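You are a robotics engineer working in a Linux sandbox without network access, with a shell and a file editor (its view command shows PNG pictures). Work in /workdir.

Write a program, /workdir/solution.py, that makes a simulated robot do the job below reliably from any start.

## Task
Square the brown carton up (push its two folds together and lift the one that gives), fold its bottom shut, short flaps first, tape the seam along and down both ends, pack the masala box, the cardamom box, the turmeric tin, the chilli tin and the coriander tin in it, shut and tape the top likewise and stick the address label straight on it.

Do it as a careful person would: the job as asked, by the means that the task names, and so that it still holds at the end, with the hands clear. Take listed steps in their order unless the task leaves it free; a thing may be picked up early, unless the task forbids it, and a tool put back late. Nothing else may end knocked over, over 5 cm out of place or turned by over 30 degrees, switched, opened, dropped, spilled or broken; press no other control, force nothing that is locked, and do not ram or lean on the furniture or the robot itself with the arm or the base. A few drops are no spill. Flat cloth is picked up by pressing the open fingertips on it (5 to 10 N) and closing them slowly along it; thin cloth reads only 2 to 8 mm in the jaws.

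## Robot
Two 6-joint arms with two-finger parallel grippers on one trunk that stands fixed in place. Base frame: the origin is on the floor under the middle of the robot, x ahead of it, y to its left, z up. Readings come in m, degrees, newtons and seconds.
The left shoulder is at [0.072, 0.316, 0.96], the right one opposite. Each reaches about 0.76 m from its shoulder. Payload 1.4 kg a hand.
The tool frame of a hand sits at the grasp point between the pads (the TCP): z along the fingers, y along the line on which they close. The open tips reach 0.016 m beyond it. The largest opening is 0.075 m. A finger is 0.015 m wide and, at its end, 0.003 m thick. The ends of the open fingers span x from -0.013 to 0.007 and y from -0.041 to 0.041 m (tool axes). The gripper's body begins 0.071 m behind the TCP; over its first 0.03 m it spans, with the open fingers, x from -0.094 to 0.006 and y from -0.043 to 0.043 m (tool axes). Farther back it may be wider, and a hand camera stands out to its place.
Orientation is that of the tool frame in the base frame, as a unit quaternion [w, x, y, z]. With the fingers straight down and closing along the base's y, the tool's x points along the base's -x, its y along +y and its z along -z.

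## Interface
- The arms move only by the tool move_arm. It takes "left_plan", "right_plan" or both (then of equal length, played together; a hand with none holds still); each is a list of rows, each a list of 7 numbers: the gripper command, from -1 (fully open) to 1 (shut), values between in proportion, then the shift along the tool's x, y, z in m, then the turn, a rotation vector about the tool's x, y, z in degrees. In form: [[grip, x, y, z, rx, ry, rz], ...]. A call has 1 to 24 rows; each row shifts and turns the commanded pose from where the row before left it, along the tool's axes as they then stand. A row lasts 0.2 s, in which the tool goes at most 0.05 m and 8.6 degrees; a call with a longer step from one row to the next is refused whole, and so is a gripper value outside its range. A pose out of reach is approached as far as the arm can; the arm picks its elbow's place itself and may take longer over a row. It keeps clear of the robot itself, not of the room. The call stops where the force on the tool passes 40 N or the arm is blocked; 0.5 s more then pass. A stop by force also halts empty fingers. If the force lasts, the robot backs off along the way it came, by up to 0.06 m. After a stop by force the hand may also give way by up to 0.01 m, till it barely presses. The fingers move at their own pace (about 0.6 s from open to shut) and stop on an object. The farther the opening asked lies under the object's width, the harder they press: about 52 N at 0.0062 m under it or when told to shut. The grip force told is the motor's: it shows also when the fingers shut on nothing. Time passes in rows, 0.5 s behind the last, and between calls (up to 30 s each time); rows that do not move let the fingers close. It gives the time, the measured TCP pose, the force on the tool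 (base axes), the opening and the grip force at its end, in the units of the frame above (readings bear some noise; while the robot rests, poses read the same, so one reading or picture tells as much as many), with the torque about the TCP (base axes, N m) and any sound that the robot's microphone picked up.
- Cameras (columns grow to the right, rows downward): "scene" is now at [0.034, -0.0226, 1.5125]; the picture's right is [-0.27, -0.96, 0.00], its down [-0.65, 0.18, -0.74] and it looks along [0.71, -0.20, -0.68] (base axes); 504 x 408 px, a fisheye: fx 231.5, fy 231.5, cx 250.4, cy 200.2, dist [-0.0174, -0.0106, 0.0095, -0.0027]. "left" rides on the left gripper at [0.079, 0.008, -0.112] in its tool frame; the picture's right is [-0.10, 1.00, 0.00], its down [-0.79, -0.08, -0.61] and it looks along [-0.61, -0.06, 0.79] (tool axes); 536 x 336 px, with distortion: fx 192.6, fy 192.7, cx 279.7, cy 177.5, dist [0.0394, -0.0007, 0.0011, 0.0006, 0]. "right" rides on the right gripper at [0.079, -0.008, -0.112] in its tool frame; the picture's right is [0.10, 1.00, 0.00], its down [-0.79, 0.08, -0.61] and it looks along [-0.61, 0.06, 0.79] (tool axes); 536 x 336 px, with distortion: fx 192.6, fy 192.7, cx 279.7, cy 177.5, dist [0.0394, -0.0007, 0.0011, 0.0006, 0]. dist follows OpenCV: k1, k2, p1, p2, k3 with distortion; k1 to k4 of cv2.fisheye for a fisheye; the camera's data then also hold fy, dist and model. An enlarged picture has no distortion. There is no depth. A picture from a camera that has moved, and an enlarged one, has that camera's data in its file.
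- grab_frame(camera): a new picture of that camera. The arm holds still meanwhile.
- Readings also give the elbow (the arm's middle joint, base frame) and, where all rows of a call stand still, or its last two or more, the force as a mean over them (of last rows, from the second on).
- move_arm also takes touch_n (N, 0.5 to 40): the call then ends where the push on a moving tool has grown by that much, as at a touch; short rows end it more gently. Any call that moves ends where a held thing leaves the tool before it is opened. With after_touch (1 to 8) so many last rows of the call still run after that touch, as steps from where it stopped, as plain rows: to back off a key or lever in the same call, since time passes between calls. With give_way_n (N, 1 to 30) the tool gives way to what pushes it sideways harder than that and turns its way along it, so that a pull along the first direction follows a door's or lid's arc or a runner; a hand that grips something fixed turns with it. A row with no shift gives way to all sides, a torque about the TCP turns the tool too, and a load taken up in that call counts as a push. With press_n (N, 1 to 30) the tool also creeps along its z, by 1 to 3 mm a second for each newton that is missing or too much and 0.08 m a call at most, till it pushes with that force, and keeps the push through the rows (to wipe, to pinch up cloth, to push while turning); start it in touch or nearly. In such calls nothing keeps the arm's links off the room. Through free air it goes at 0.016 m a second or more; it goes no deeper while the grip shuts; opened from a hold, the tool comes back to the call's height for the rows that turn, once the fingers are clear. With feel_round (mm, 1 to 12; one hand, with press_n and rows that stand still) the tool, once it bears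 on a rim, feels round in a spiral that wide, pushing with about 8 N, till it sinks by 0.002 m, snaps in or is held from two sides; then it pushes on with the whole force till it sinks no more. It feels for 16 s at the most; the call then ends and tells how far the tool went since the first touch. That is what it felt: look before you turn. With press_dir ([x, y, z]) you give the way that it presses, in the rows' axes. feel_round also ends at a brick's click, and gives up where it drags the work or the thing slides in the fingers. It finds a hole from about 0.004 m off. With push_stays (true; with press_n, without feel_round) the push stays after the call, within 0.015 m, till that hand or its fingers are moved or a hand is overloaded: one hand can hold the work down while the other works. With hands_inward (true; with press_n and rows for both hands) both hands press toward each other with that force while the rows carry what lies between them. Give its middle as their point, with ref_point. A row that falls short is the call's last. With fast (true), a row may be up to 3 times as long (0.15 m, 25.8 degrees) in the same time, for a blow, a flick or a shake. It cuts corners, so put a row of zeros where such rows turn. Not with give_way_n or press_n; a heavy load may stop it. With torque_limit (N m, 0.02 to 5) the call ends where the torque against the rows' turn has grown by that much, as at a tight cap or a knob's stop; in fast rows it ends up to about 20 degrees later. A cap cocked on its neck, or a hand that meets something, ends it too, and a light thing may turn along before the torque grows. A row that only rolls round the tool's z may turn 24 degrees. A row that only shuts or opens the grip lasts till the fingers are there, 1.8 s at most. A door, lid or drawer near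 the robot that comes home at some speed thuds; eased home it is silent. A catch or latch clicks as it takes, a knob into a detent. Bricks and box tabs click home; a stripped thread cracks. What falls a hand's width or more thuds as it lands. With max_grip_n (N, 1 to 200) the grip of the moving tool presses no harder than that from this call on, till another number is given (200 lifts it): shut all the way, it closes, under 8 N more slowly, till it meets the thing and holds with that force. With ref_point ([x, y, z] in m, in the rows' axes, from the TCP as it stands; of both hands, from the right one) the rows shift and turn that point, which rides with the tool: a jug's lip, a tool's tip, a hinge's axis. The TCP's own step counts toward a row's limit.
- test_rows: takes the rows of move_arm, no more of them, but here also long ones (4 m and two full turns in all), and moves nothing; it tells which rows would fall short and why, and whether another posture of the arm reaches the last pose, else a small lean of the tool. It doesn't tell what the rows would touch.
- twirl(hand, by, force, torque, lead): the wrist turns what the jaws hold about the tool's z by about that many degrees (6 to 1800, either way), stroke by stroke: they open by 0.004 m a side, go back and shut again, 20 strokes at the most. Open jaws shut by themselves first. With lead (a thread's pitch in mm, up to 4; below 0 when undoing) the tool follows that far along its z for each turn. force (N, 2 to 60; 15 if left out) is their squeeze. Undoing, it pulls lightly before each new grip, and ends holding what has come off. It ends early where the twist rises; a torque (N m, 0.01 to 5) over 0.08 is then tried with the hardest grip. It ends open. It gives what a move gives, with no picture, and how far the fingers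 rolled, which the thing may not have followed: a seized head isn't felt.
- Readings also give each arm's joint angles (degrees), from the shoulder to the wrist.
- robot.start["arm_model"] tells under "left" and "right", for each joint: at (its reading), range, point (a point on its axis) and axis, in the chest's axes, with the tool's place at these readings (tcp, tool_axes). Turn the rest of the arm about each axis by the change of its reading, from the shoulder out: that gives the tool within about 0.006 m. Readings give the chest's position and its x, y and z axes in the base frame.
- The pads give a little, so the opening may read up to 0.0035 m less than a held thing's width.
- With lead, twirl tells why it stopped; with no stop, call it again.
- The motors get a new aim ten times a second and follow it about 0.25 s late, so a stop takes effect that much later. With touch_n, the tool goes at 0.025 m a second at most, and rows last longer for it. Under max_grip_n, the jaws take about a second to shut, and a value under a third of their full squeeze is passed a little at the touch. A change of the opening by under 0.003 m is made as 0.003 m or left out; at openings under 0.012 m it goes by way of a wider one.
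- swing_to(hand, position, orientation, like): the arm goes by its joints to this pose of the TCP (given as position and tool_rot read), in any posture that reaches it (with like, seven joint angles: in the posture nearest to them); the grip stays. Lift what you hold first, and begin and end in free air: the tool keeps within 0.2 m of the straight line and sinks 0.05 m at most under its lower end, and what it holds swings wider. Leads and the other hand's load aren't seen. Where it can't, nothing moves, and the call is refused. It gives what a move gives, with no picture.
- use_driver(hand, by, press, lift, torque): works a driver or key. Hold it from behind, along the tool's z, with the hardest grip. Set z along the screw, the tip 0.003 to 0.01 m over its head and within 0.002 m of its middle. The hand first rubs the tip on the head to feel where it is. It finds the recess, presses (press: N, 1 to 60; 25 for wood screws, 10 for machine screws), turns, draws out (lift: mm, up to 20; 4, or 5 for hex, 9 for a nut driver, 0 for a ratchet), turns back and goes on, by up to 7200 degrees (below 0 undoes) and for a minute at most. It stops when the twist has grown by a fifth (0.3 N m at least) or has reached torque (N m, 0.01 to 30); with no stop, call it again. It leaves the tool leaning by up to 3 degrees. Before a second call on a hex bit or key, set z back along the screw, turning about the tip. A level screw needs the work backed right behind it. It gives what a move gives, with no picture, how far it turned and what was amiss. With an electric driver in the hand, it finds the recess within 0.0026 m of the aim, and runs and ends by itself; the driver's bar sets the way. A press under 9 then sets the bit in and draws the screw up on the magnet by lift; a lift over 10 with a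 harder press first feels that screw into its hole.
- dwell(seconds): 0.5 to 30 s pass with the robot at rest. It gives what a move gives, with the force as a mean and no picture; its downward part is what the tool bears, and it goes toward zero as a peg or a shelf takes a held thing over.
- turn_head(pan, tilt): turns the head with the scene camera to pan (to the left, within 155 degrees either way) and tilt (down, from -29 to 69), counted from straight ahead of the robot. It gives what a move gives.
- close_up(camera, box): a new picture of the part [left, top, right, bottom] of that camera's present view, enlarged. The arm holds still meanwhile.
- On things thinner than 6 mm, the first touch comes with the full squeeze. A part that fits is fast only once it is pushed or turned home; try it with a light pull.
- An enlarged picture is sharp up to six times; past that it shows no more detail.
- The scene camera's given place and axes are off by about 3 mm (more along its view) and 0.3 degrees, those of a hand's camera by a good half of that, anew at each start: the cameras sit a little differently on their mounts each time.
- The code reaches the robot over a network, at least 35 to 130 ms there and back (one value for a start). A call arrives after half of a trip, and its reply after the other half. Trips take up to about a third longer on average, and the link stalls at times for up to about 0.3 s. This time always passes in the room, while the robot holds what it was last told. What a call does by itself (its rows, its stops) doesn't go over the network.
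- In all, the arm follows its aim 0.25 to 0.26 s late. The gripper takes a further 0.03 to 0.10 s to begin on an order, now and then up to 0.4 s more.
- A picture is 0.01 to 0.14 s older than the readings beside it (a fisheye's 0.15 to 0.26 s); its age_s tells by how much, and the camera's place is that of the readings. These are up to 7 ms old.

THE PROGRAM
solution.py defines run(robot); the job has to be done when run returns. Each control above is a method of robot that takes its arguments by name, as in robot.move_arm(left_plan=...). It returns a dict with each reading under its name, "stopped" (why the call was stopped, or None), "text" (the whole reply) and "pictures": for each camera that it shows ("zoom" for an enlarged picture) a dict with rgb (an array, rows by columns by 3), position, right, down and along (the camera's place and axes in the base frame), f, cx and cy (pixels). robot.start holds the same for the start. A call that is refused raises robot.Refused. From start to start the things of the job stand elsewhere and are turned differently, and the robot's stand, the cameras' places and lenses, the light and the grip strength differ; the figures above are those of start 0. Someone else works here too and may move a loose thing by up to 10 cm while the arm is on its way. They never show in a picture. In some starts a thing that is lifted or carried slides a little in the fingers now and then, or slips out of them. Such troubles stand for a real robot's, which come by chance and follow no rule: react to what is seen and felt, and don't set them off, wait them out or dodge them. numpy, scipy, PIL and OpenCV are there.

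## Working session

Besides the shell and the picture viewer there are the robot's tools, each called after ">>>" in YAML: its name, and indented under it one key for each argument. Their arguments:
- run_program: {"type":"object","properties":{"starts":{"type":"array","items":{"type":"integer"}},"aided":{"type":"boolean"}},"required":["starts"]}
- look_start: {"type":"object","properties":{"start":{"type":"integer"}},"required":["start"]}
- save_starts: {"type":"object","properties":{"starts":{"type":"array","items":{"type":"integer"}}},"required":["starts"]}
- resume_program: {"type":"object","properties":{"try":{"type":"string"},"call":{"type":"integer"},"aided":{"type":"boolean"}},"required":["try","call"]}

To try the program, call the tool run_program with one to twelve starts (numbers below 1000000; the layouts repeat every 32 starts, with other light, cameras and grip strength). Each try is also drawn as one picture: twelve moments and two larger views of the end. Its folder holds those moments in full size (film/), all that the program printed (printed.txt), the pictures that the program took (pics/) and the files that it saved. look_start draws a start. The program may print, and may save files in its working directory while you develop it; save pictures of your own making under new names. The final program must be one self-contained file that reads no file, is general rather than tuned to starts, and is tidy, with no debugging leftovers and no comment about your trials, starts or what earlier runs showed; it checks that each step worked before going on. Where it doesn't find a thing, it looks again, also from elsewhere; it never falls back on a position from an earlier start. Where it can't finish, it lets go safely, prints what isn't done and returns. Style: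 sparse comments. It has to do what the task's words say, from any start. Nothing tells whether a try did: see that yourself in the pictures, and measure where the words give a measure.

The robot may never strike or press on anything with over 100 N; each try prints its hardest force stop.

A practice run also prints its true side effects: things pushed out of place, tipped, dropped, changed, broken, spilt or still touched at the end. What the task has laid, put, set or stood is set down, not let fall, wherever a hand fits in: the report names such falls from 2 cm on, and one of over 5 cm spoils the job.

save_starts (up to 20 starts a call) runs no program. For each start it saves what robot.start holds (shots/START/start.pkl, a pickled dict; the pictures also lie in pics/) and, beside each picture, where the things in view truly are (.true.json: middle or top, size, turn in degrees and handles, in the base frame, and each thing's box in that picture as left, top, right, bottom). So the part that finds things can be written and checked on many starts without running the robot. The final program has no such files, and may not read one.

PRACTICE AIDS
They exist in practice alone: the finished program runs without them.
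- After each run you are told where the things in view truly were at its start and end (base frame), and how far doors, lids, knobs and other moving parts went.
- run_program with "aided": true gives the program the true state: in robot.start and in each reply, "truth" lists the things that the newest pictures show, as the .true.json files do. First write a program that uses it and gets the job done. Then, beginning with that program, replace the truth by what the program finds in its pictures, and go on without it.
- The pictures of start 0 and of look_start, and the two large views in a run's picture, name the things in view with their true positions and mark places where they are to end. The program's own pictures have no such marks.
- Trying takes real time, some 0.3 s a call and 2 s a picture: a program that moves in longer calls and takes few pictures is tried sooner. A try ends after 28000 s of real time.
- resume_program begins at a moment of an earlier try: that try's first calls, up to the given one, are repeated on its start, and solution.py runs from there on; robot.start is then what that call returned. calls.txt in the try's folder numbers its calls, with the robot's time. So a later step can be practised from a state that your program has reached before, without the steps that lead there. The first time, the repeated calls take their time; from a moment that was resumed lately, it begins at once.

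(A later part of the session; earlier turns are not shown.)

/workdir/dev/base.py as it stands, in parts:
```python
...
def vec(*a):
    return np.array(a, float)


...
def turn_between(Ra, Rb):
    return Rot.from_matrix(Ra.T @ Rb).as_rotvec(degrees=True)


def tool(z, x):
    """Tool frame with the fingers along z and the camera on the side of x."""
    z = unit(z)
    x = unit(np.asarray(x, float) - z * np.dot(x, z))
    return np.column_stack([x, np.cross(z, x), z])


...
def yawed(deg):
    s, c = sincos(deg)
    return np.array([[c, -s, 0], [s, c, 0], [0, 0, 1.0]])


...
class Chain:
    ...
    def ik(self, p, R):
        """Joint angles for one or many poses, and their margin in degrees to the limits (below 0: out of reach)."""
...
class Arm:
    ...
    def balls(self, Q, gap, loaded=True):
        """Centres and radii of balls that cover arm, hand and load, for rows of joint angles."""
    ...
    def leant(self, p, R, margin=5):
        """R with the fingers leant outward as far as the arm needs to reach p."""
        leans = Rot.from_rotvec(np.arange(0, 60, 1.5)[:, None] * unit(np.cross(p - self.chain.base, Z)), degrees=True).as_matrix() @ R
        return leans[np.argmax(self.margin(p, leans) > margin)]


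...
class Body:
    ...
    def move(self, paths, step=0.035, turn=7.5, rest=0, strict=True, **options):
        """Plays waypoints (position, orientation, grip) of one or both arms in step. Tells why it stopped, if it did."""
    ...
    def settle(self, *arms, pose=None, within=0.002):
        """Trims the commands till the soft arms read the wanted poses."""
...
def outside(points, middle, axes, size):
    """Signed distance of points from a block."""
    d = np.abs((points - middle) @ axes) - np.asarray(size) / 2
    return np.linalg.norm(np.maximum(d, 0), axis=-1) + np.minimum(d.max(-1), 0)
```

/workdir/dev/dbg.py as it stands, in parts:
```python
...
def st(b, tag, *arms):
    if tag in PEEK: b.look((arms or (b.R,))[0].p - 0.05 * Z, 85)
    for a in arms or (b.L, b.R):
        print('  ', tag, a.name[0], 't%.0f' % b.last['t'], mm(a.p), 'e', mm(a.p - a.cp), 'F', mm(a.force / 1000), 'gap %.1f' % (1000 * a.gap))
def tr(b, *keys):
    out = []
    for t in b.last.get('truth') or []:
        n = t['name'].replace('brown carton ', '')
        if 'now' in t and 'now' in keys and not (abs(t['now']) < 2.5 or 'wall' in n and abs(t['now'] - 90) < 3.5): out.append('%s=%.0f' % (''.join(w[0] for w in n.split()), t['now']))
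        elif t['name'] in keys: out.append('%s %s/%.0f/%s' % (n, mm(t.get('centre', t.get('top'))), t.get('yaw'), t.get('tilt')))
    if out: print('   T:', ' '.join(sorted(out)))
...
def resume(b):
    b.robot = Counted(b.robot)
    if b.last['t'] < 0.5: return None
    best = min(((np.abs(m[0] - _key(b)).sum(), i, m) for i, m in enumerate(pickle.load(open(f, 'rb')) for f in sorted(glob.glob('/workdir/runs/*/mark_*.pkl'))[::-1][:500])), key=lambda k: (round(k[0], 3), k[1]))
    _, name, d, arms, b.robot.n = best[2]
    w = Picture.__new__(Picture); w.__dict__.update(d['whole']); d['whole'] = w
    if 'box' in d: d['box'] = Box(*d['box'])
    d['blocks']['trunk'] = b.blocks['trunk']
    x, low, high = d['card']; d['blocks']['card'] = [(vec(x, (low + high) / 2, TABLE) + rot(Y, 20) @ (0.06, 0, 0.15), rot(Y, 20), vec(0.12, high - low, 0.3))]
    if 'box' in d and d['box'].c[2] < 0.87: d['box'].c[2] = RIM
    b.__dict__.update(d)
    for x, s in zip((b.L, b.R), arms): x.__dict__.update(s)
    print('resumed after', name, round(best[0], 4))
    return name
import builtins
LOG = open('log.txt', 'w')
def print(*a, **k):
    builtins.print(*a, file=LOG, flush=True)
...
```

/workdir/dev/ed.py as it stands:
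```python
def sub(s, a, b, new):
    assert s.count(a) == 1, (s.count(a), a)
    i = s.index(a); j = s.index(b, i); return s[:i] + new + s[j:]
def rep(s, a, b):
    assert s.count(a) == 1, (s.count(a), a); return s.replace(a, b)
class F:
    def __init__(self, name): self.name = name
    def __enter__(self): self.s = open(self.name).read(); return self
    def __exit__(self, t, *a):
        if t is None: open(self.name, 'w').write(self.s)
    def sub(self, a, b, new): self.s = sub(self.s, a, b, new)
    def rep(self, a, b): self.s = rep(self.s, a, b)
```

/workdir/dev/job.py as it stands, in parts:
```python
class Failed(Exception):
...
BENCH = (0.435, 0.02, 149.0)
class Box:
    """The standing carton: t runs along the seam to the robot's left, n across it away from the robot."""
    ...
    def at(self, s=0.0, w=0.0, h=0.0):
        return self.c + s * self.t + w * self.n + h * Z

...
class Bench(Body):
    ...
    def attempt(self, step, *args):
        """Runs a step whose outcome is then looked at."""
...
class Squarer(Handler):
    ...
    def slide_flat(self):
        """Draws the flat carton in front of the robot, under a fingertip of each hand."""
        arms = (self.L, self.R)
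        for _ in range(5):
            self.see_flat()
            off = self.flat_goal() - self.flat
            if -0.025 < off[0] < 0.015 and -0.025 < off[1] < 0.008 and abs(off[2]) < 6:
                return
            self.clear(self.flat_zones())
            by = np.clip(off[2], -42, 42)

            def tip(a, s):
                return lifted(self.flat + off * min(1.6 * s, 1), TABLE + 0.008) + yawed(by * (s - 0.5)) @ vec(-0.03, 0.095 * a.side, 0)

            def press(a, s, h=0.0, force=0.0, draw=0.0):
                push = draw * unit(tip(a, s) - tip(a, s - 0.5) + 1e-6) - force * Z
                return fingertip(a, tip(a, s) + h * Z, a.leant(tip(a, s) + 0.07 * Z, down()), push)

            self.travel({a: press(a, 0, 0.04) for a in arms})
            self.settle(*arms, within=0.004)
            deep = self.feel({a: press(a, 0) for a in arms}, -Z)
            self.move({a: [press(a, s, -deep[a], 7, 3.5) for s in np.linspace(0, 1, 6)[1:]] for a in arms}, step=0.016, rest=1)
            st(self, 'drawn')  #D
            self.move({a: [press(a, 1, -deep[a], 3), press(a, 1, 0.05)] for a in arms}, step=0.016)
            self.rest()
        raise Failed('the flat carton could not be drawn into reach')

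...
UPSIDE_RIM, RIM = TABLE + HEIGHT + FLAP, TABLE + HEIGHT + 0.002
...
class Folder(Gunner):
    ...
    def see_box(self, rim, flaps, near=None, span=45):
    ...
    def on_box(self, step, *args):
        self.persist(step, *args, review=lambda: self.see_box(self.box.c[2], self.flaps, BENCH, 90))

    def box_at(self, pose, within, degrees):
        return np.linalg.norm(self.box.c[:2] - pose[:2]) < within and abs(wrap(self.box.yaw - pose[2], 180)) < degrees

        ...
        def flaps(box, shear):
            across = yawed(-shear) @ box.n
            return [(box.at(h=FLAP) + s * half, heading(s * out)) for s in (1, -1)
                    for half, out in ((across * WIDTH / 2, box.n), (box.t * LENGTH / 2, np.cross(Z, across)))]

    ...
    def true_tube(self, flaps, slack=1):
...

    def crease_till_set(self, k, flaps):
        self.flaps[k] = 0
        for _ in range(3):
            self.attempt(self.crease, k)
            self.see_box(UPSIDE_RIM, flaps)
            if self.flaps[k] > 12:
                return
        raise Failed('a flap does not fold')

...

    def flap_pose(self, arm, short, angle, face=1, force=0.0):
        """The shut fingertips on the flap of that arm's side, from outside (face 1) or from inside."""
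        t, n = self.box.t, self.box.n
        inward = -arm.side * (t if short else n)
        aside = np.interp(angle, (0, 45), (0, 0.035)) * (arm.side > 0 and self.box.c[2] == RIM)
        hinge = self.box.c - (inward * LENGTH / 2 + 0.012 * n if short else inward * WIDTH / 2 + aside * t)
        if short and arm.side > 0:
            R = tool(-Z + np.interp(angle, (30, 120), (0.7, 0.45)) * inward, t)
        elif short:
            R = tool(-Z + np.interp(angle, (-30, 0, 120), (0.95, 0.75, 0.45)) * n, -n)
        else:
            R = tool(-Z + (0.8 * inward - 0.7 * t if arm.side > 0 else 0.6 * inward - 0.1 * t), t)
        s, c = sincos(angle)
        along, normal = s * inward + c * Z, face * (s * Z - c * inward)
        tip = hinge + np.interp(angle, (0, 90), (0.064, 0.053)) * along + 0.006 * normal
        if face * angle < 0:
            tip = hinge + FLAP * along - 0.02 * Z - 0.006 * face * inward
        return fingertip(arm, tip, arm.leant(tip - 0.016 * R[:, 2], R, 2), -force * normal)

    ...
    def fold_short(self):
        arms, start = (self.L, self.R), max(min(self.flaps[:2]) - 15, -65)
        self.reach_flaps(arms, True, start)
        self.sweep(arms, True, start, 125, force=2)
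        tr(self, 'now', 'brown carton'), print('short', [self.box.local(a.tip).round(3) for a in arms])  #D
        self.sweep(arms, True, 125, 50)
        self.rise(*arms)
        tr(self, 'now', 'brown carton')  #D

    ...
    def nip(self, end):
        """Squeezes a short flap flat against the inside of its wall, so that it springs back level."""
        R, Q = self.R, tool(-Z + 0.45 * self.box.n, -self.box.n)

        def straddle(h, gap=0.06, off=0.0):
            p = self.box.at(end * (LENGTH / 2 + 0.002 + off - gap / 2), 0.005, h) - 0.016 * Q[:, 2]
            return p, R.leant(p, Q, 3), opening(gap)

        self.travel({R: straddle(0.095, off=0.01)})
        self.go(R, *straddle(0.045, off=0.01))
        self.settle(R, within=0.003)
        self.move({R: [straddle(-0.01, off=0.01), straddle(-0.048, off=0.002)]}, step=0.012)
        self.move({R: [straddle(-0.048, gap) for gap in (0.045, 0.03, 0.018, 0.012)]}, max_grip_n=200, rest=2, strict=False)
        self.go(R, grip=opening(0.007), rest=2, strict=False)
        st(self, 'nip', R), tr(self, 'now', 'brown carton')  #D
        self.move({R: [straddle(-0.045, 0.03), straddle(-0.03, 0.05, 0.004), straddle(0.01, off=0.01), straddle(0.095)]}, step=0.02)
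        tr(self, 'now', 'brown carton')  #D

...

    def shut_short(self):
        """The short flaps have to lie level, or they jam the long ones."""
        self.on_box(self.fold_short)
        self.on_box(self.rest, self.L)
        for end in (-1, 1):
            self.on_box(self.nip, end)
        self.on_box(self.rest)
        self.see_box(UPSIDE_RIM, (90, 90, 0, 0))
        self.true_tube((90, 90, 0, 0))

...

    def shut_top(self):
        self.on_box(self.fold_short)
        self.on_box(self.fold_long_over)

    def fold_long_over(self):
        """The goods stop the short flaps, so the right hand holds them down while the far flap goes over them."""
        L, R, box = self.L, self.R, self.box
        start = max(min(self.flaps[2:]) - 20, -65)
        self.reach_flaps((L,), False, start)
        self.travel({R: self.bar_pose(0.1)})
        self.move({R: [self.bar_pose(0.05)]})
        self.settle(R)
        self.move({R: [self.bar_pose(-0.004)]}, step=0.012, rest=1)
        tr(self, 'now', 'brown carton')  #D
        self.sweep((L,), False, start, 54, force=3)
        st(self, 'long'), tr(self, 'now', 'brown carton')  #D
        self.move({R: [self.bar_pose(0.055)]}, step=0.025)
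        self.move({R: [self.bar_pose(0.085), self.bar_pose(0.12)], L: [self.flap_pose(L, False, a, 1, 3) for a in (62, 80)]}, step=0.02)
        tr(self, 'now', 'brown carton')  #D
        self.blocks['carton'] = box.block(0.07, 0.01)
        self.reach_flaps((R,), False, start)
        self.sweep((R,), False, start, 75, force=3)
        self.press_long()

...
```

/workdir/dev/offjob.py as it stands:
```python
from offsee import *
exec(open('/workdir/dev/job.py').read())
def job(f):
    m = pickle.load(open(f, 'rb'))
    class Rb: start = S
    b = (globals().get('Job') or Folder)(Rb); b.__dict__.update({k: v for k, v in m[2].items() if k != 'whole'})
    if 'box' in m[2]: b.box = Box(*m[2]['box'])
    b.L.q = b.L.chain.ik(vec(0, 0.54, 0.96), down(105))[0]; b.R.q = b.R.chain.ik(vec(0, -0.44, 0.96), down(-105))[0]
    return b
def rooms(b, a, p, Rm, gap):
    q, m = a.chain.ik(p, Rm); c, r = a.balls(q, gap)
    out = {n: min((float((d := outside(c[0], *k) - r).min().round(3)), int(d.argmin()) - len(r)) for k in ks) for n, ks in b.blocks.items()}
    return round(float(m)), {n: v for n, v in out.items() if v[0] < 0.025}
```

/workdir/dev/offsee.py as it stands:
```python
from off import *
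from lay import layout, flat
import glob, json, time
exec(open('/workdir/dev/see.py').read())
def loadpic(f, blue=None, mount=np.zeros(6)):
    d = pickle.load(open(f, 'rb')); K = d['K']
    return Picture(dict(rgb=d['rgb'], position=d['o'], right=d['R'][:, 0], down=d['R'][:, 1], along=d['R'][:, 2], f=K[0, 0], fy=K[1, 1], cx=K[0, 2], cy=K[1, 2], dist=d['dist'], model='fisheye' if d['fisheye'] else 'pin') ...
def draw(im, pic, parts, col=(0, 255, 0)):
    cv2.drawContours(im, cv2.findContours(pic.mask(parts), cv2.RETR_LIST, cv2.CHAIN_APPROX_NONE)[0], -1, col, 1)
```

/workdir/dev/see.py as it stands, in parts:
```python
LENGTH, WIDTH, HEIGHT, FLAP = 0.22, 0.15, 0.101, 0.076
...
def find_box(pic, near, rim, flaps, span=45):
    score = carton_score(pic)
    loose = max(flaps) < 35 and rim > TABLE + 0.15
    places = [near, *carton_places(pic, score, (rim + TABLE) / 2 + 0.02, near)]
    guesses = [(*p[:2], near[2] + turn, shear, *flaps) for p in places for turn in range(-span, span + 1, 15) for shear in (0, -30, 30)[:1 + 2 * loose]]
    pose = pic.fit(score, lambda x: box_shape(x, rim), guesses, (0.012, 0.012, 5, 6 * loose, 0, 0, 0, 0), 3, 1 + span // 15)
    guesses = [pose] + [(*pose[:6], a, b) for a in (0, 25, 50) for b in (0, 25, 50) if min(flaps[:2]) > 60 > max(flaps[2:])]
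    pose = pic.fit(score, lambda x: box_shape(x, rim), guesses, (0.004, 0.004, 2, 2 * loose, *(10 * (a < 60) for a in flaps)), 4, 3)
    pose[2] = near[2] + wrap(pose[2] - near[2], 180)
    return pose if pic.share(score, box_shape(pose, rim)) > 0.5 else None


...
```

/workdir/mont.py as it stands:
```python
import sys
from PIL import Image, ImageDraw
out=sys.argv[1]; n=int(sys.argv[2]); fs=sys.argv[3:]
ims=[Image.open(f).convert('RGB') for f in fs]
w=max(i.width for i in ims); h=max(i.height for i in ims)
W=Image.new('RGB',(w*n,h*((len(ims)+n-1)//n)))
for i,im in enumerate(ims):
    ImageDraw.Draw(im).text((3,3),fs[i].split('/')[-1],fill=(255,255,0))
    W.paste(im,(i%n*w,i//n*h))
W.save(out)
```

>>> resume_program:
  try: "098_start101"
  call: 183
  aided: true

```text
start 101: the program ran to its end; ended at 581 s after 86 calls; force stops 0; side effects: none; picture: runs/100_start101/film.png
truly, at the start (base frame, m): brown carton middle [0.434, 0.035, 0.742], turned -76.0 degrees; masala box middle [0.543, 0.263, 0.758], turned 146.0 degrees; brown carton inside top [0.391, 0.025, 0.818], turned -76.0 degrees; cardamom box middle [0.637, 0.371, 0.758], turned -158.0 degrees; turmeric tin middle [0.398, 0.257, 0.76], turned 32.0 degrees; chilli tin middle [0.363, 0.367, 0.76], turned 143.0 degrees; coriander tin middle [0.716, 0.237, 0.76], turned -154.0 degrees; address label middle [0.404, -0.446, 0.815], turned -85.0 degrees; brown carton back bottom flap middle [0.383, -0.131, 0.751], turned to 0.0 degrees (shut 90.0, open 0.0); brown carton front bottom flap middle [0.348, 0.015, 0.742], turned to 0.0 degrees (shut 90.0, open 0.0); brown carton left bottom flap middle [0.344, 0.05, 0.748], turned to 0.0 degrees (shut 90.0, open 0.0);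 brown carton back wall middle [0.469, -0.11, 0.751], turned to 178.0 degrees (shut 90.0, open 0.0); brown carton left wall middle [0.426, 0.07, 0.748], turned to 2.0 degrees (shut 90.0, open 0.0); brown carton back top flap middle [0.556, -0.09, 0.751], turned to 0.0 degrees (shut 90.0, open 0.0); brown carton front top flap middle [0.521, 0.056, 0.742], turned to 0.0 degrees (shut 90.0, open 0.0); brown carton left top flap middle [0.509, 0.089, 0.748], turned to 0.0 degrees (shut 90.0, open 0.0)
truly, at the end (base frame, m): brown carton middle [0.468, 0.011, 0.866], turned 174.0 degrees; masala box middle [0.5, 0.423, 0.758], turned -165.0 degrees; brown carton inside top [0.459, -0.065, 0.911], turned 174.0 degrees; cardamom box middle [0.637, 0.371, 0.758], turned -158.0 degrees; turmeric tin middle [0.406, 0.503, 0.76], turned 71.0 degrees; chilli tin middle [0.359, 0.409, 0.76], turned 150.0 degrees; coriander tin middle [0.716, 0.237, 0.76], turned -154.0 degrees; address label middle [0.404, -0.446, 0.815], turned -85.0 degrees
truly, parts that move: brown carton back bottom flap turns from 90 (shut) to 0 (open) degrees: 0 at the start, -2.4 to 0 on the way, -2.3 at the end; brown carton front bottom flap turns from 90 (shut) to 0 (open) degrees: 0 at the start, -4.3 to 2.9 on the way, 1.2 at the end; brown carton left bottom flap turns from 90 (shut) to 0 (open) degrees: 0 at the start, 0 to 26 on the way, 25.4 at the end; brown carton back wall turns from 90 (shut) to 0 (open) degrees: 178 at the start, 87.5 to 178 on the way, 90.2 at the end; brown carton left wall turns from 90 (shut) to 0 (open) degrees: 2 at the start, 2 to 92.5 on the way, 82.3 at the end; brown carton back top flap turns from 90 (shut) to 0 (open) degrees: 0 at the start, -0.7 to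 0.3 on the way, 0.1 at the end; brown carton front top flap turns from 90 (shut) to 0 (open) degrees: 0 at the start, -5 to 1.7 on the way, 1.7 at the end; brown carton left top flap turns from 90 (shut) to 0 (open) degrees: 0 at the start, -1.4 to 0 on the way, -1.3 at the end
FAILED shut_bottom a flap does not fold
```

```bash
cd /workdir; ./lg1 100 101 "lbf=96" 60
```

```text
(no output)
```

```bash
cd /workdir; ./lg1 100 101 "." 50; cat dev/e1.py
```

```text
resumed after crease_flaps 0.0007
 T: bc 442,101,866/148/90 bw=97 lbf=26 lw=83 rbf=25 rw=83
short [([ 0.072, -0.009, -0.027]), ([-0.068, -0.014, -0.023])]
 T: bc 442,101,866/148/90 bw=97 lbf=25 lw=83 rbf=25 rw=83
 nip r t428 528,-41,886 e 3,0,3 F -2,-1,0 gap 6.8
 T: bc 425,114,866/149/90 bw=97 lbf=25 lw=83
 T: bc 425,114,866/149/90 bw=97 lbf=25 lw=83 rbf=25
 nip r t442 347,59,893 e 5,-7,10 F 1,-5,13 gap 7.8
 T: bc 420,118,871/150/90 bw=98 lbf=25 lw=82 rbf=25 rw=82
 T: bc 424,118,866/149/90 bw=98 lbf=25 lw=82 rbf=25 rw=82
seen box 382,54 149,0,90,90,0,0 err -2,2 0.1 90
 both l t474 424,122,979 e 2,3,2 F -2,2,1 gap 2.6
 both r t474 343,-16,975 e 0,-4,-2 F 2,4,2 gap 2.6
 T: bc 419,109,866/149/90 bw=98 fbf=-4 lbf=25 lw=82 rbf=25 rw=82
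 bent l t476 478,87,979 e 3,2,2 F -5,3,0 gap 2.6
 bent r t476 396,-52,978 e 0,-7,1 F -3,-4,-2 gap 2.6
 T: bc 472,72,866/148/88 bw=98 fbf=-4 lbf=25 lw=82 rbf=25 rw=82
seen box 431,8 149,0,90,90,0,-2 err -1,0 0.7 90
== shut_short @233 t=496 cpu=7
 crease l t509 376,65,970 e 6,-12,25 F -1,3,9 gap 9.9
 T: bc 453,34,867/160/91 fbf=3 lbf=25 rbf=26
 T: bc 468,60,866/156/90 lbf=25 rbf=26
seen box 439,-11 156,0,90,90,2,-2 err 2,-1 0.3 90
 crease l t537 374,32,972 e 6,-17,27 F -2,3,16 gap 12.2
 T: bc 458,15,876/167/95 fbf=3 lbf=25 rbf=27
 T: bc 468,46,866/168/90 bw=94 lbf=25 rbf=26 rw=86
seen box 448,-31 168,0,90,90,-1,0 err -4,-2 -0.3 90
 crease l t567 377,-3,976 e 9,-16,32 F -1,2,19 gap 8.6
 T: bc 466,-8,866/177/90 fbf=3 ftf=-5 lbf=25 rbf=25
 T: bc 468,11,866/174/90 lbf=25 rbf=25
seen box 461,-67 174,0,90,90,0,-1 err 1,-2 -0.4 90
FAILED shut_bottom a flap does not fold
 T: bc 468,11,866/174/90
ALL = ['survey', 'square', 'park_gun', 'stand_tube', 'crease_flaps', 'shut_short', 'shut_bottom', 'tape_seam', 'turn_over', 'spread_flaps', 'pack', 'shut_top', 'tape_seam2', 'return_gun', 'turn_box', 'take_label', 'stick_label']
def run(robot):
    stages(Job(robot), ALL, LAST)
```

```bash
cd /workdir/dev; python3 - <<'EOF'
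from ed import *
with F('job.py') as f:
    f.sub('''    def crease_till_set(self, k, flaps):''', '''    def flap_pose(self''', '''    def creased(self, k, flaps, tries):
        self.flaps[k] = 0
        for _ in range(tries):
            self.attempt(self.crease, k)
            self.see_box(UPSIDE_RIM, flaps)
            if self.flaps[k] > 12:
                return True

    def crease_flaps(self):
        self.true_tube((0, 0, 0, 0), 4)
        if not (self.creased(0, (20, 0, 0, 0), 3) and self.creased(1, (20, 20, 0, 0), 3)):
            raise Failed('the short flaps do not fold')
        self.true_tube((20, 20, 0, 0))

''')
    f.sub('''    def shut_short(self):''', '''    def shut_top(self):''', '''    def in_place(self, step, flaps, *args):
        """Repeats a step till the carton is still where the step took it to be."""
        for _ in range(4):
            before = vec(*self.box.c[:2], self.box.yaw)
            self.on_box(step, *args)
            self.on_box(self.rest)
            self.see_box(self.box.c[2], flaps)
            if self.box_at(before, 0.028, 13):
                return
            print('AGAIN moved', step.__name__)  #D
            self.true_tube(flaps, 2)
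        raise Failed('the carton does not keep its place')

    def shut_short(self):
        """The short flaps have to lie level, or they jam the long ones."""
        self.in_place(self.fold_short, (60, 60, 0, 0))
        for end in (-1, 1):
            self.in_place(self.nip, (90, 90, 0, 0), end)
        self.true_tube((90, 90, 0, 0))

    def shut_bottom(self):
        for again in range(3):
            if again:
                self.true_tube((20, 20, 0, 0))
                self.shut_short()
            if all(self.creased(k, (90, 90, 0, 0), 2) for k in (2, 3)):
                return self.on_box(self.fold_long)
        raise Failed('the long flaps do not fold')

''')
    f.rep("st(self, 'nip', R), tr(self, 'now', 'brown carton')", "st(self, 'nip', R), print('squeeze', R.squeeze), tr(self, 'now', 'brown carton')")
with F('dbg.py') as f:
    f.rep('''    print('resumed after', name, round(best[0], 4))
''', '''    print('resumed after', name, round(best[0], 4))
    if name in ('crease_flaps', 'shut_short', 'spread_flaps'):
        b.see_box(b.box.c[2], tuple(b.flaps)); b.true_tube(tuple(b.flaps))
''')
EOF
./upto shut_bottom crease; cd ..; ./lg1 099 101 . 4
```

```text
resumed after crease_flaps 0.0007
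 T: bc 468,84,866/149/90 lbf=125
short [([ 0.056, -0.01 , -0.021]), ([-0.065, -0.012, -0.02 ])]
 T: bc 471,82,866/149/90 lbf=64
```

>>> resume_program:
  try: "098_start101"
  call: 183
  aided: true

```text
start 101: the program ran to its end; ended at 713 s after 125 calls; force stops 0; side effects: none; picture: runs/101_start101/film.png
truly, at the start (base frame, m): brown carton middle [0.434, 0.035, 0.742], turned -76.0 degrees; masala box middle [0.543, 0.263, 0.758], turned 146.0 degrees; brown carton inside top [0.391, 0.025, 0.818], turned -76.0 degrees; cardamom box middle [0.637, 0.371, 0.758], turned -158.0 degrees; turmeric tin middle [0.398, 0.257, 0.76], turned 32.0 degrees; chilli tin middle [0.363, 0.367, 0.76], turned 143.0 degrees; coriander tin middle [0.716, 0.237, 0.76], turned -154.0 degrees; address label middle [0.404, -0.446, 0.815], turned -85.0 degrees; brown carton back bottom flap middle [0.383, -0.131, 0.751], turned to 0.0 degrees (shut 90.0, open 0.0); brown carton front bottom flap middle [0.348, 0.015, 0.742], turned to 0.0 degrees (shut 90.0, open 0.0); brown carton left bottom flap middle [0.344, 0.05, 0.748], turned to 0.0 degrees (shut 90.0, open 0.0); brown carton back wall middle [0.469, -0.11, 0.751], turned to 178.0 degrees (shut 90.0, open 0.0); brown carton left wall middle [0.426, 0.07, 0.748], turned to 2.0 degrees (shut 90.0, open 0.0); brown carton back top flap middle [0.556, -0.09, 0.751], turned to 0.0 degrees (shut 90.0, open 0.0); brown carton front top flap middle [0.521, 0.056, 0.742], turned to 0.0 degrees (shut 90.0, open 0.0); brown carton left top flap middle [0.509, 0.089, 0.748], turned to 0.0 degrees (shut 90.0, open 0.0)
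truly, at the end (base frame, m): brown carton middle [0.474, 0.077, 0.866], turned 147.0 degrees; masala box middle [0.5, 0.423, 0.758], turned -165.0 degrees; brown carton inside top [0.432, 0.013, 0.911], turned 147.0 degrees; cardamom box middle [0.637, 0.371, 0.758], turned -158.0 degrees; turmeric tin middle [0.406, 0.503, 0.76], turned 71.0 degrees; chilli tin middle [0.359, 0.409, 0.76], turned 150.0 degrees; coriander tin middle [0.716, 0.237, 0.76], turned -154.0 degrees; address label middle [0.404, -0.446, 0.815], turned -85.0 degrees
truly, parts that move: brown carton back bottom flap turns from 90 (shut) to 0 (open) degrees: 0 at the start, -2 to 0 on the way, -1 at the end; brown carton front bottom flap turns from 90 (shut) to 0 (open) degrees: 0 at the start, -4.4 to 0 on the way, -1.2 at the end; brown carton left bottom flap turns from 90 (shut) to 0 (open) degrees: 0 at the start, 0 to 31.2 on the way, 25.4 at the end; brown carton back wall turns from 90 (shut) to 0 (open) degrees: 178 at the start, 87.5 to 178 on the way, 97.3 at the end; brown carton left wall turns from 90 (shut) to 0 (open) degrees: 2 at the start, 2 to 92.5 on the way, 82.7 at the end; brown carton back top flap turns from 90 (shut) to 0 (open) degrees: 0 at the start, -0.3 to 0.7 on the way, 0.3 at the end; brown carton front top flap turns from 90 (shut) to 0 (open) degrees: 0 at the start, 0 to 1.4 on the way, 1.2 at the end; brown carton left top flap turns from 90 (shut) to 0 (open) degrees: 0 at the start, -1.4 to 0 on the way, -1.3 at the end
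FAILED shut_short the carton does not keep its place
```

```bash
cd /workdir; ./lg1 101 101 "." 70
```

```text
resumed after crease_flaps 0.0007
seen box 435,15 149,-2,19,29,0,-1 err 4,-2 0.5 90
 T: bc 442,100,866/147/90 bw=98 lbf=25 lw=82 rbf=25 rw=82
short [([ 0.07 , -0.009, -0.026]), ([-0.067, -0.015, -0.025])]
 T: bc 442,100,866/147/90 bw=98 lbf=25 lw=82 rbf=25 rw=82
seen box 399,38 147,0,60,60,1,-1 err -1,2 0.2 90
AGAIN moved fold_short
 both l t447 443,105,978 e 3,3,1 F 2,0,4 gap 2.6
 both r t447 358,-31,975 e 0,-5,-2 F 0,1,0 gap 2.6
 T: bc 437,93,866/146/90 bw=97 fbf=-4 lbf=25 lw=83 rbf=25 rw=83
 bent l t449 476,89,978 e 2,4,2 F -5,3,0 gap 2.6
 bent r t449 396,-51,977 e 0,-6,0 F -2,-1,1 gap 2.6
 T: bc 469,77,866/147/89 bw=96 fbf=-4 lbf=25 lw=84 rbf=25 rw=84
seen box 430,11 148,0,60,60,0,-1 err 1,0 0.2 90
 T: bc 440,99,866/147/90 bw=98 lbf=26 lw=82 rbf=25 rw=82
short [([ 0.076, -0.01 , -0.03 ]), ([-0.065, -0.014, -0.025])]
 T: bc 440,99,866/147/90 bw=98 lbf=25 lw=82 rbf=25 rw=82
seen box 396,38 147,0,60,60,0,-1 err -2,3 -0.1 90
AGAIN moved fold_short
 both l t528 439,104,978 e 2,2,1 F 2,1,3 gap 2.6
 both r t528 351,-29,974 e -4,-3,-3 F 2,3,3 gap 2.6
 T: bc 435,92,866/146/90 bw=97 fbf=-4 lbf=25 lw=83 rbf=25 rw=83
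 bent l t530 474,86,978 e 0,1,1 F -5,3,1 gap 2.6
 bent r t530 391,-52,976 e -5,-7,-1 F -4,-4,-1 gap 2.6
 T: bc 468,73,866/147/89 bw=96 fbf=-4 lbf=25 lw=84 rbf=25 rw=84
seen box 426,9 147,0,60,60,0,-2 err 1,1 -0.3 90
 T: bc 436,101,866/147/90 bw=99 lbf=26 lw=81 rbf=25 rw=81
short [([ 0.069, -0.012, -0.026]), ([-0.064, -0.019, -0.029])]
 T: bc 436,101,866/147/90 bw=99 lbf=26 lw=81 rbf=25 rw=81
seen box 390,40 147,0,60,60,0,-1 err -5,3 -0.0 90
AGAIN moved fold_short
 both l t610 434,106,979 e 3,3,2 F -2,2,2 gap 2.6
 both r t610 349,-30,976 e 0,-6,-1 F 2,4,2 gap 2.6
 T: bc 431,92,866/146/90 bw=98 fbf=-4 lbf=25 lw=82 rbf=25 rw=82
 bent l t613 478,87,979 e 4,1,2 F -5,3,0 gap 2.6
 bent r t613 396,-52,977 e 0,-7,0 F -4,-4,-1 gap 2.6
 T: bc 474,72,866/147/89 bw=98 fbf=-4 lbf=25 lw=82 rbf=25 rw=82
seen box 430,8 148,0,60,60,0,-2 err -2,2 -0.3 90
 T: bc 441,100,866/148/90 bw=98 lbf=25 lw=82 rbf=25 rw=82
short [([ 0.076, -0.008, -0.03 ]), ([-0.065, -0.014, -0.024])]
 T: bc 441,100,866/148/90 bw=98 lbf=25 lw=82 rbf=25 rw=82
seen box 398,38 148,0,60,60,0,-2 err -2,2 0.2 90
AGAIN moved fold_short
 both l t692 436,109,976 e -2,7,-1 F 0,1,2 gap 2.6
 both r t692 356,-29,975 e -2,-2,-2 F -1,0,1 gap 2.6
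 T: bc 437,94,866/147/90 bw=97 fbf=-4 lbf=25 lw=83 rbf=25 rw=83
 bent l t694 473,91,976 e -1,6,0 F -4,3,0 gap 2.6
 bent r t694 394,-47,976 e -1,-2,-1 F -4,-4,0 gap 2.6
 T: bc 474,76,866/148/90 bw=97 fbf=-4 lbf=25 lw=83 rbf=25 rw=83
seen box 433,13 147,0,60,60,0,-1 err 1,0 0.3 90
FAILED shut_short the carton does not keep its place
 T: bc 474,77,866/147/90
```

```bash
cd /workdir; for r in 099 100 101; do sed -n 182,192p runs/${r}_start101/calls.txt | tr '\n' ';'; echo; done; ls runs/101_start101/ runs/101_start101/film runs/101_start101/pics | head -60 | tr '\n' ' '; python3 mont.py /tmp/m.png 3 runs/101_start101/p00[12]*.png runs/098_start101/p020*.png
```

```text
182 381.0 s close_up;183 382.7 s move_arm;184 387.8 s move_arm;185 392.0 s move_arm;186 396.9 s move_arm;187 400.8 s move_arm;188 401.8 s move_arm;189 402.8 s move_arm;190 403.7 s move_arm;191 406.5 s move_arm;192 408.5 s move_arm;
182 381.0 s close_up;183 382.7 s move_arm;184 387.8 s move_arm;185 392.0 s move_arm;186 396.7 s move_arm;187 400.6 s move_arm;188 401.6 s move_arm;189 402.6 s move_arm;190 403.5 s move_arm;191 404.5 s move_arm;192 407.3 s move_arm;
182 381.0 s close_up;183 382.7 s move_arm;184 382.8 s close_up;185 388.3 s move_arm;186 392.6 s move_arm;187 397.4 s move_arm;188 401.4 s move_arm;189 402.4 s move_arm;190 403.4 s move_arm;191 404.3 s move_arm;192 405.3 s move_arm;
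runs/101_start101/: calls.txt film film.png log.txt p001_see_box.pkl p001_see_box.png p002_see_box.pkl p002_see_box.png p003_see_box.pkl p003_see_box.png p004_see_box.pkl p004_see_box.png p005_see_box.pkl p005_see_box.png p006_see_box.pkl p006_see_box.png p007_see_box.pkl p007_see_box.png p008_see_box.pkl p008_see_box.png p009_see_box.pkl p009_see_box.png p010_stages.pkl p010_stages.png pics printed.txt solution.py  runs/101_start101/film: 00_381s.png 01_401s.png 02_424s.png 03_447s.png 04_471s.png 05_497s.png 06_554s.png 07_587s.png 08_620s.png 09_653s.png 10_689s.png 11_713s.png  runs/101_start101/pics: 224_zoom.json 224_zoom.png 242_zoom.json 242_zoom.png 259_zoom.json 259_zoom.png 276_zoom.json 276_zoom.png 293_zoom.json 293_zoom.png 309_zoom.json 309_zoom.png 326_zoom.json 326_zoom.png 341_zoom.json 341_zoom.png 
```

View /tmp/m.png

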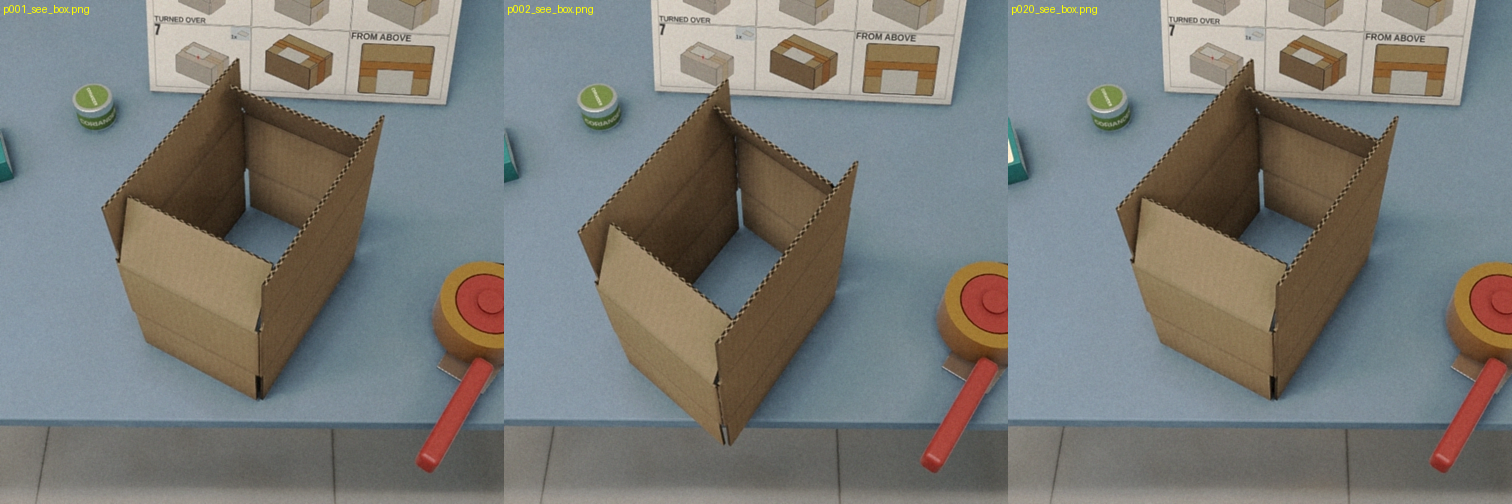

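```bash
cd /workdir/dev; python3 - <<'EOF'
from ed import *
with F('job.py') as f:
    f.rep("np.interp(angle, (0, 90), (0.064, 0.053)) * along", "0.054 * along")
    f.rep('''        self.settle(*arms, within=0.004)
        self.move({a: [goal[a]] for a in arms}, step=0.02)
''', '''        self.settle(*arms, within=0.006)
        self.move({a: [goal[a]] for a in arms}, step=0.02)
        st(self, 'reached', *arms)  #D
        self.settle(*arms, within=0.005)
''')
    f.rep("self.in_place(self.fold_short, (60, 60, 0, 0))", "self.in_place(self.fold_short, (50, 50, 0, 0))")
with F('see.py') as f:
    f.rep("loose = max(flaps) < 35 and rim", "loose = max(flaps[:2]) < 55 and rim")
EOF
./upto shut_bottom crease
```

```text
(no output)
```

```bash
cd /workdir/dev; python3 - <<'EOF'
from ed import *
with F('job.py') as f:
    f.rep("max(min(self.flaps[:2]) - 15, -65)", "np.clip(min(self.flaps[:2]) - 15, -65, 3)")
    f.rep("max(min(self.flaps[2:]) - 20, -65)", "np.clip(min(self.flaps[2:]) - 20, -65, 0)")
EOF
./upto shut_bottom crease
```

```text
(no output)
```

```bash
cd /workdir; ls runs | tail -3; grep -n "np.clip(min(self.flaps" solution.py; tail -3 solution.py
```

```text
099_start101
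100_start101
101_start101
1620:        arms, start = (self.L, self.R), np.clip(min(self.flaps[:2]) - 15, -65, 3)
1703:        start = np.clip(min(self.flaps[2:]) - 20, -65, 0)
def run(robot):
    stages(Job(robot), ALL, LAST)
LAST = 'shut_bottom'; PEEK = 'crease'.split()
```

>>> resume_program:
  try: "098_start101"
  call: 183
  aided: true

```text
start 101: the program ran to its end; ended at 686 s after 126 calls; force stops 1, the hardest at 47 N; side effects: none; picture: runs/102_start101/film.png
truly, at the start (base frame, m): brown carton middle [0.434, 0.035, 0.742], turned -76.0 degrees; masala box middle [0.543, 0.263, 0.758], turned 146.0 degrees; brown carton inside top [0.391, 0.025, 0.818], turned -76.0 degrees; cardamom box middle [0.637, 0.371, 0.758], turned -158.0 degrees; turmeric tin middle [0.398, 0.257, 0.76], turned 32.0 degrees; chilli tin middle [0.363, 0.367, 0.76], turned 143.0 degrees; coriander tin middle [0.716, 0.237, 0.76], turned -154.0 degrees; address label middle [0.404, -0.446, 0.815], turned -85.0 degrees; brown carton back bottom flap middle [0.383, -0.131, 0.751], turned to 0.0 degrees (shut 90.0, open 0.0); brown carton front bottom flap middle [0.348, 0.015, 0.742], turned to 0.0 degrees (shut 90.0, open 0.0); brown carton left bottom flap middle [0.344, 0.05, 0.748], turned to 0.0 degrees (shut 90.0, open 0.0); brown carton back wall middle [0.469, -0.11, 0.751], turned to 178.0 degrees (shut 90.0, open 0.0); brown carton left wall middle [0.426, 0.07, 0.748], turned to 2.0 degrees (shut 90.0, open 0.0); brown carton back top flap middle [0.556, -0.09, 0.751], turned to 0.0 degrees (shut 90.0, open 0.0); brown carton front top flap middle [0.521, 0.056, 0.742], turned to 0.0 degrees (shut 90.0, open 0.0); brown carton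 left top flap middle [0.509, 0.089, 0.748], turned to 0.0 degrees (shut 90.0, open 0.0)
truly, at the end (base frame, m): brown carton middle [0.483, 0.013, 0.866], turned 143.0 degrees; masala box middle [0.5, 0.423, 0.758], turned -165.0 degrees; cardamom box middle [0.637, 0.371, 0.758], turned -158.0 degrees; turmeric tin middle [0.406, 0.503, 0.76], turned 71.0 degrees; chilli tin middle [0.359, 0.409, 0.76], turned 150.0 degrees; coriander tin middle [0.716, 0.237, 0.76], turned -154.0 degrees; address label middle [0.404, -0.446, 0.815], turned -85.0 degrees
truly, parts that move: brown carton back bottom flap turns from 90 (shut) to 0 (open) degrees: 0 at the start, -2.4 to 90.6 on the way, 46 at the end; brown carton front bottom flap turns from 90 (shut) to 0 (open) degrees: 0 at the start, -4.4 to 77.4 on the way, 38.3 at the end; brown carton left bottom flap turns from 90 (shut) to 0 (open) degrees: 0 at the start, 0 to 172 on the way, 96 at the end; brown carton back wall turns from 90 (shut) to 0 (open) degrees: 178 at the start, 87.5 to 178 on the way, 92.6 at the end; brown carton left wall turns from 90 (shut) to 0 (open) degrees: 2 at the start, 2 to 92.5 on the way, 87.4 at the end; brown carton back top flap turns from 90 (shut) to 0 (open) degrees: 0 at the start, -7.3 to 0.3 on the way, -4.2 at the end; brown carton front top flap turns from 90 (shut) to 0 (open) degrees: 0 at the start, 0 to 7.1 on the way, 5.9 at the end; brown carton left top flap turns from 90 (shut) to 0 (open) degrees: 0 at the start, -1.4 to 0 on the way, -1.4 at the end
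```

```bash
cd /workdir; ./lg1 102 101 "." 70
```

```text
resumed after crease_flaps 0.0007
seen box 435,15 149,-2,19,29,0,-1 err 4,-2 0.5 90
 reached l t405 324,70,984 e 1,4,-1 F 2,-2,2 gap 0.0
 reached r t405 519,-62,981 e -2,-1,-3 F 7,2,1 gap 0.0
 T: bc 468,83,866/149/90 lbf=124 rbf=101
short [([ 0.054, -0.015, -0.022]), ([-0.065, -0.01 , -0.018])]
 T: bc 470,81,866/149/90 lbf=64 rbf=52
seen box 429,16 149,3,42,50,0,-1 err 2,-1 -0.0 90
 nip r t446 519,-40,893 e 0,-1,10 F -6,-2,11 gap 8.8
squeeze 24.2
 T: bc 458,79,870/154/90 lbf=172
 T: bc 465,79,866/156/90 lbf=120 rbf=52
seen box 433,7 156,0,90,90,-2,0 err -1,-2 0.5 90
 [t=474.4] STOP stopped in row 9 (right hand): the force on the tool passed its limit at 47 N 
UPSET nip (1,) stopped in row 9 (right hand): the force on the tool passed its limit at 47 N 
seen box 440,26 159,0,90,90,-3,2 err -2,-3 0.9 90
 [t=504.7] STOP stopped in row 6 (right hand): the held thing left the tool
 nip r t506 347,57,891 e 0,0,0 F 2,2,4 gap 8.8
squeeze 23.9
 T: bc 494,101,866/159/90 btf=-6 ftf=6 rbf=172
 T: bc 489,108,866/156/90 lbf=96 rbf=98
seen box 452,34 156,0,90,90,-5,5 err -6,-4 0.3 90
AGAIN moved nip
 [t=536.9] STOP stopped in row 6 (right hand): the held thing left the tool
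 nip r t538 356,76,892 e -1,0,0 F 2,3,5 gap 9.1
squeeze 31.5
 T: bbf=4 bc 502,103,866/154/90 btf=-6 ftf=7 rbf=172
 T: bc 504,105,866/153/90 lbf=96 rbf=102
seen box 463,33 154,0,90,90,-5,4 err -7,-4 0.6 90
 both l t570 501,104,978 e 4,3,1 F -3,2,0 gap 2.6
 both r t570 428,-38,975 e -1,-3,-2 F -1,0,4 gap 2.6
 T: bc 498,93,866/153/90 fbf=-4 lbf=96 rbf=102
 bent l t572 485,89,980 e 11,4,3 F 6,0,5 gap 2.6
 bent r t572 400,-46,977 e 4,-1,0 F 4,2,6 gap 2.6
 T: bc 485,77,868/148/90 fbf=-4 lbf=96 rbf=102
seen box 442,9 148,0,90,90,-4,0 err -4,-2 0.4 90
== shut_short @268 t=592 cpu=15
 crease l t608 378,75,944 e -2,-2,-1 F 0,-1,4 gap 2.6
 T: bc 480,67,870/149/91 fbf=53 ftf=6 lbf=96 rbf=102
 T: bc 496,78,866/151/90 fbf=25 ftf=6 lbf=96 rbf=102
seen box 452,9 151,0,90,90,22,1 err -7,-2 0.2 90
 crease l t638 364,26,943 e 2,-3,-1 F -1,0,3 gap 2.6
 T: bbf=51 bc 481,48,872/146/87 btf=-4 fbf=24 lbf=96 rbf=102
 T: bbf=24 bc 482,13,866/143/90 btf=-4 fbf=24 lbf=96 rbf=102
seen box 434,-47 143,0,90,90,25,25 err -2,1 0.5 90
 reached l t665 476,28,977 e -4,1,-5 F 7,-2,2 gap 0.0
 reached r t665 381,-116,986 e -1,0,1 F -1,0,2 gap 0.0
 T: bbf=71 bc 479,13,866/144/90 btf=-4 fbf=62 lbf=96 rbf=102
long [([0.001, 0.026, 0.023]), ([ 0.002, -0.024, 0.024])]
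 shut l t669 445,-16,933 e 2,-10,18 F 0,0,5 gap 0.0
 shut r t669 415,-70,936 e 14,14,18 F -1,0,10 gap 0.0
 T: bbf=91 bc 480,14,866/144/90 btf=-4 fbf=77 lbf=96 rbf=102
seen box 433,-51 144,0,90,90,36,58 err -4,-3 1.3 90
== shut_bottom @309 t=686 cpu=20
```

```bash
cd /workdir/dev; cat > t54.py <<'EOF'
from offjob import *
b = job('/workdir/runs/098_start101/mark_183_crease_flaps.pkl'); R = b.R
for yaw in (149, 156):
  box = Box(*BENCH[:2], yaw, UPSIDE_RIM)
  flaps = [(box.at(0, sd * (WIDTH / 2 + 0.002), FLAP / 2), yawed(yaw), vec(LENGTH, 0.003, FLAP)) for sd in (1, -1)]
  for k, w, dep in ((0.45, 0.005, -0.048), (0.3, -0.008, -0.048), (0.35, -0.005, -0.042), (0.35, 0.0, -0.042), (0.45, 0.0, -0.04), (0.25, -0.015, -0.045)):
    out = []
    for end in (-1, 1):
        Q = tool(-Z + k * box.n, -box.n)
        for h, gap in ((-0.01, 0.06), (dep, 0.06), (dep, 0.01)):
            p = box.at(end * (LENGTH / 2 + 0.004 - gap / 2), w, h) - 0.016 * Q[:, 2]
            Ql = R.leant(p, Q, 3)
            cs, r = R.balls(R.chain.ik(p, Ql)[0], gap)
            out.append('%3d %3d' % tuple(1000 * (outside(cs[0], *f) - r).min() for f in flaps))
        out.append('lean %d' % np.linalg.norm(turn_between(Q, Ql)))
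    print(yaw, k, w, dep, ' | '.join(out))
EOF
python3 t54.py; cd ..; python3 mont.py /tmp/m.png 4 runs/102_start101/p00[789]*.png runs/102_start101/p01[0]*.png; grep -h "^   nip" runs/09[68]*/log.txt | cut -c1-70
```

```text
149 0.45 0.005 -0.048  15  21 |  13  -9 |  13  -9 | lean 0 |  15  21 |  13  -9 |  13  -9 | lean 0
149 0.3 -0.008 -0.048  16  30 |  14  -5 |  15  -6 | lean 1 |  14  31 |  14  -5 |  14  -5 | lean 0
149 0.35 -0.005 -0.042  16  28 |  15  -2 |  15  -2 | lean 0 |  16  28 |  15  -2 |  15  -2 | lean 0
149 0.35 0.0 -0.042  13  26 |  10  -3 |  12  -4 | lean 1 |  11  26 |  10  -3 |  10  -3 | lean 0
149 0.45 0.0 -0.04  20  22 |  18  -3 |  18  -3 | lean 0 |  20  22 |  18  -3 |  18  -3 | lean 0
149 0.25 -0.015 -0.045  20  27 |  16   0 |  20   0 | lean 2 |  16  31 |  16   0 |  16   0 | lean 0
156 0.45 0.005 -0.048  15  21 |  13  -9 |  13  -9 | lean 0 |  15  21 |  13  -9 |  13  -9 | lean 0
156 0.3 -0.008 -0.048  19  28 |  15  -6 |  18  -5 | lean 4 |  14  31 |  14  -5 |  14  -5 | lean 0
156 0.35 -0.005 -0.042  19  26 |  15  -2 |  18  -2 | lean 2 |  16  28 |  15  -2 |  15  -2 | lean 0
156 0.35 0.0 -0.042  14  25 |  11  -4 |  15  -5 | lean 4 |  11  26 |  10  -3 |  10  -3 | lean 0
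156 0.45 0.0 -0.04  20  22 |  18  -3 |  18  -3 | lean 0 |  20  22 |  18  -3 |  18  -3 | lean 0
156 0.25 -0.015 -0.045  23  24 |  20   0 |  23   0 | lean 6 |  16  31 |  16   0 |  16   0 | lean 0
   nip r t409 528,-35,895 e -3,1,1 F -5,-1,4 gap 8.9
   nip r t424 350,79,892 e -3,0,9 F -2,0,15 gap 10.0
   nip r t438 526,-32,897 e -4,1,0 F 3,2,5 gap 8.2
   nip r t454 350,82,890 e -2,3,6 F -3,-2,14 gap 9.4
   nip r t498 537,-21,898 e 1,6,14 F -8,-3,10 gap 7.9
   nip r t513 357,73,896 e 0,0,0 F -2,-4,3 gap 8.0
   nip r t370 530,-39,895 e -4,1,0 F -3,-1,5 gap 7.8
   nip r t384 349,63,893 e -1,-1,1 F 1,2,6 gap 7.8
   nip r t585 521,-30,895 e 1,0,11 F 1,1,19 gap 8.6
   nip r t598 344,75,898 e 5,-4,14 F 0,-3,22 gap 10.7
   nip r t427 526,-42,893 e 1,-1,10 F -6,-2,10 gap 9.1
   nip r t442 347,60,898 e -2,1,0 F -2,-3,3 gap 8.6
   nip r t429 530,-33,895 e -1,0,11 F -4,0,15 gap 8.2
   nip r t444 345,56,902 e -1,0,1 F 1,1,10 gap 8.2
   nip r t381 531,-37,883 e 0,1,-1 F 8,4,3 gap 9.4
   nip r t396 351,63,895 e 5,-4,12 F 0,-2,16 gap 8.1
```

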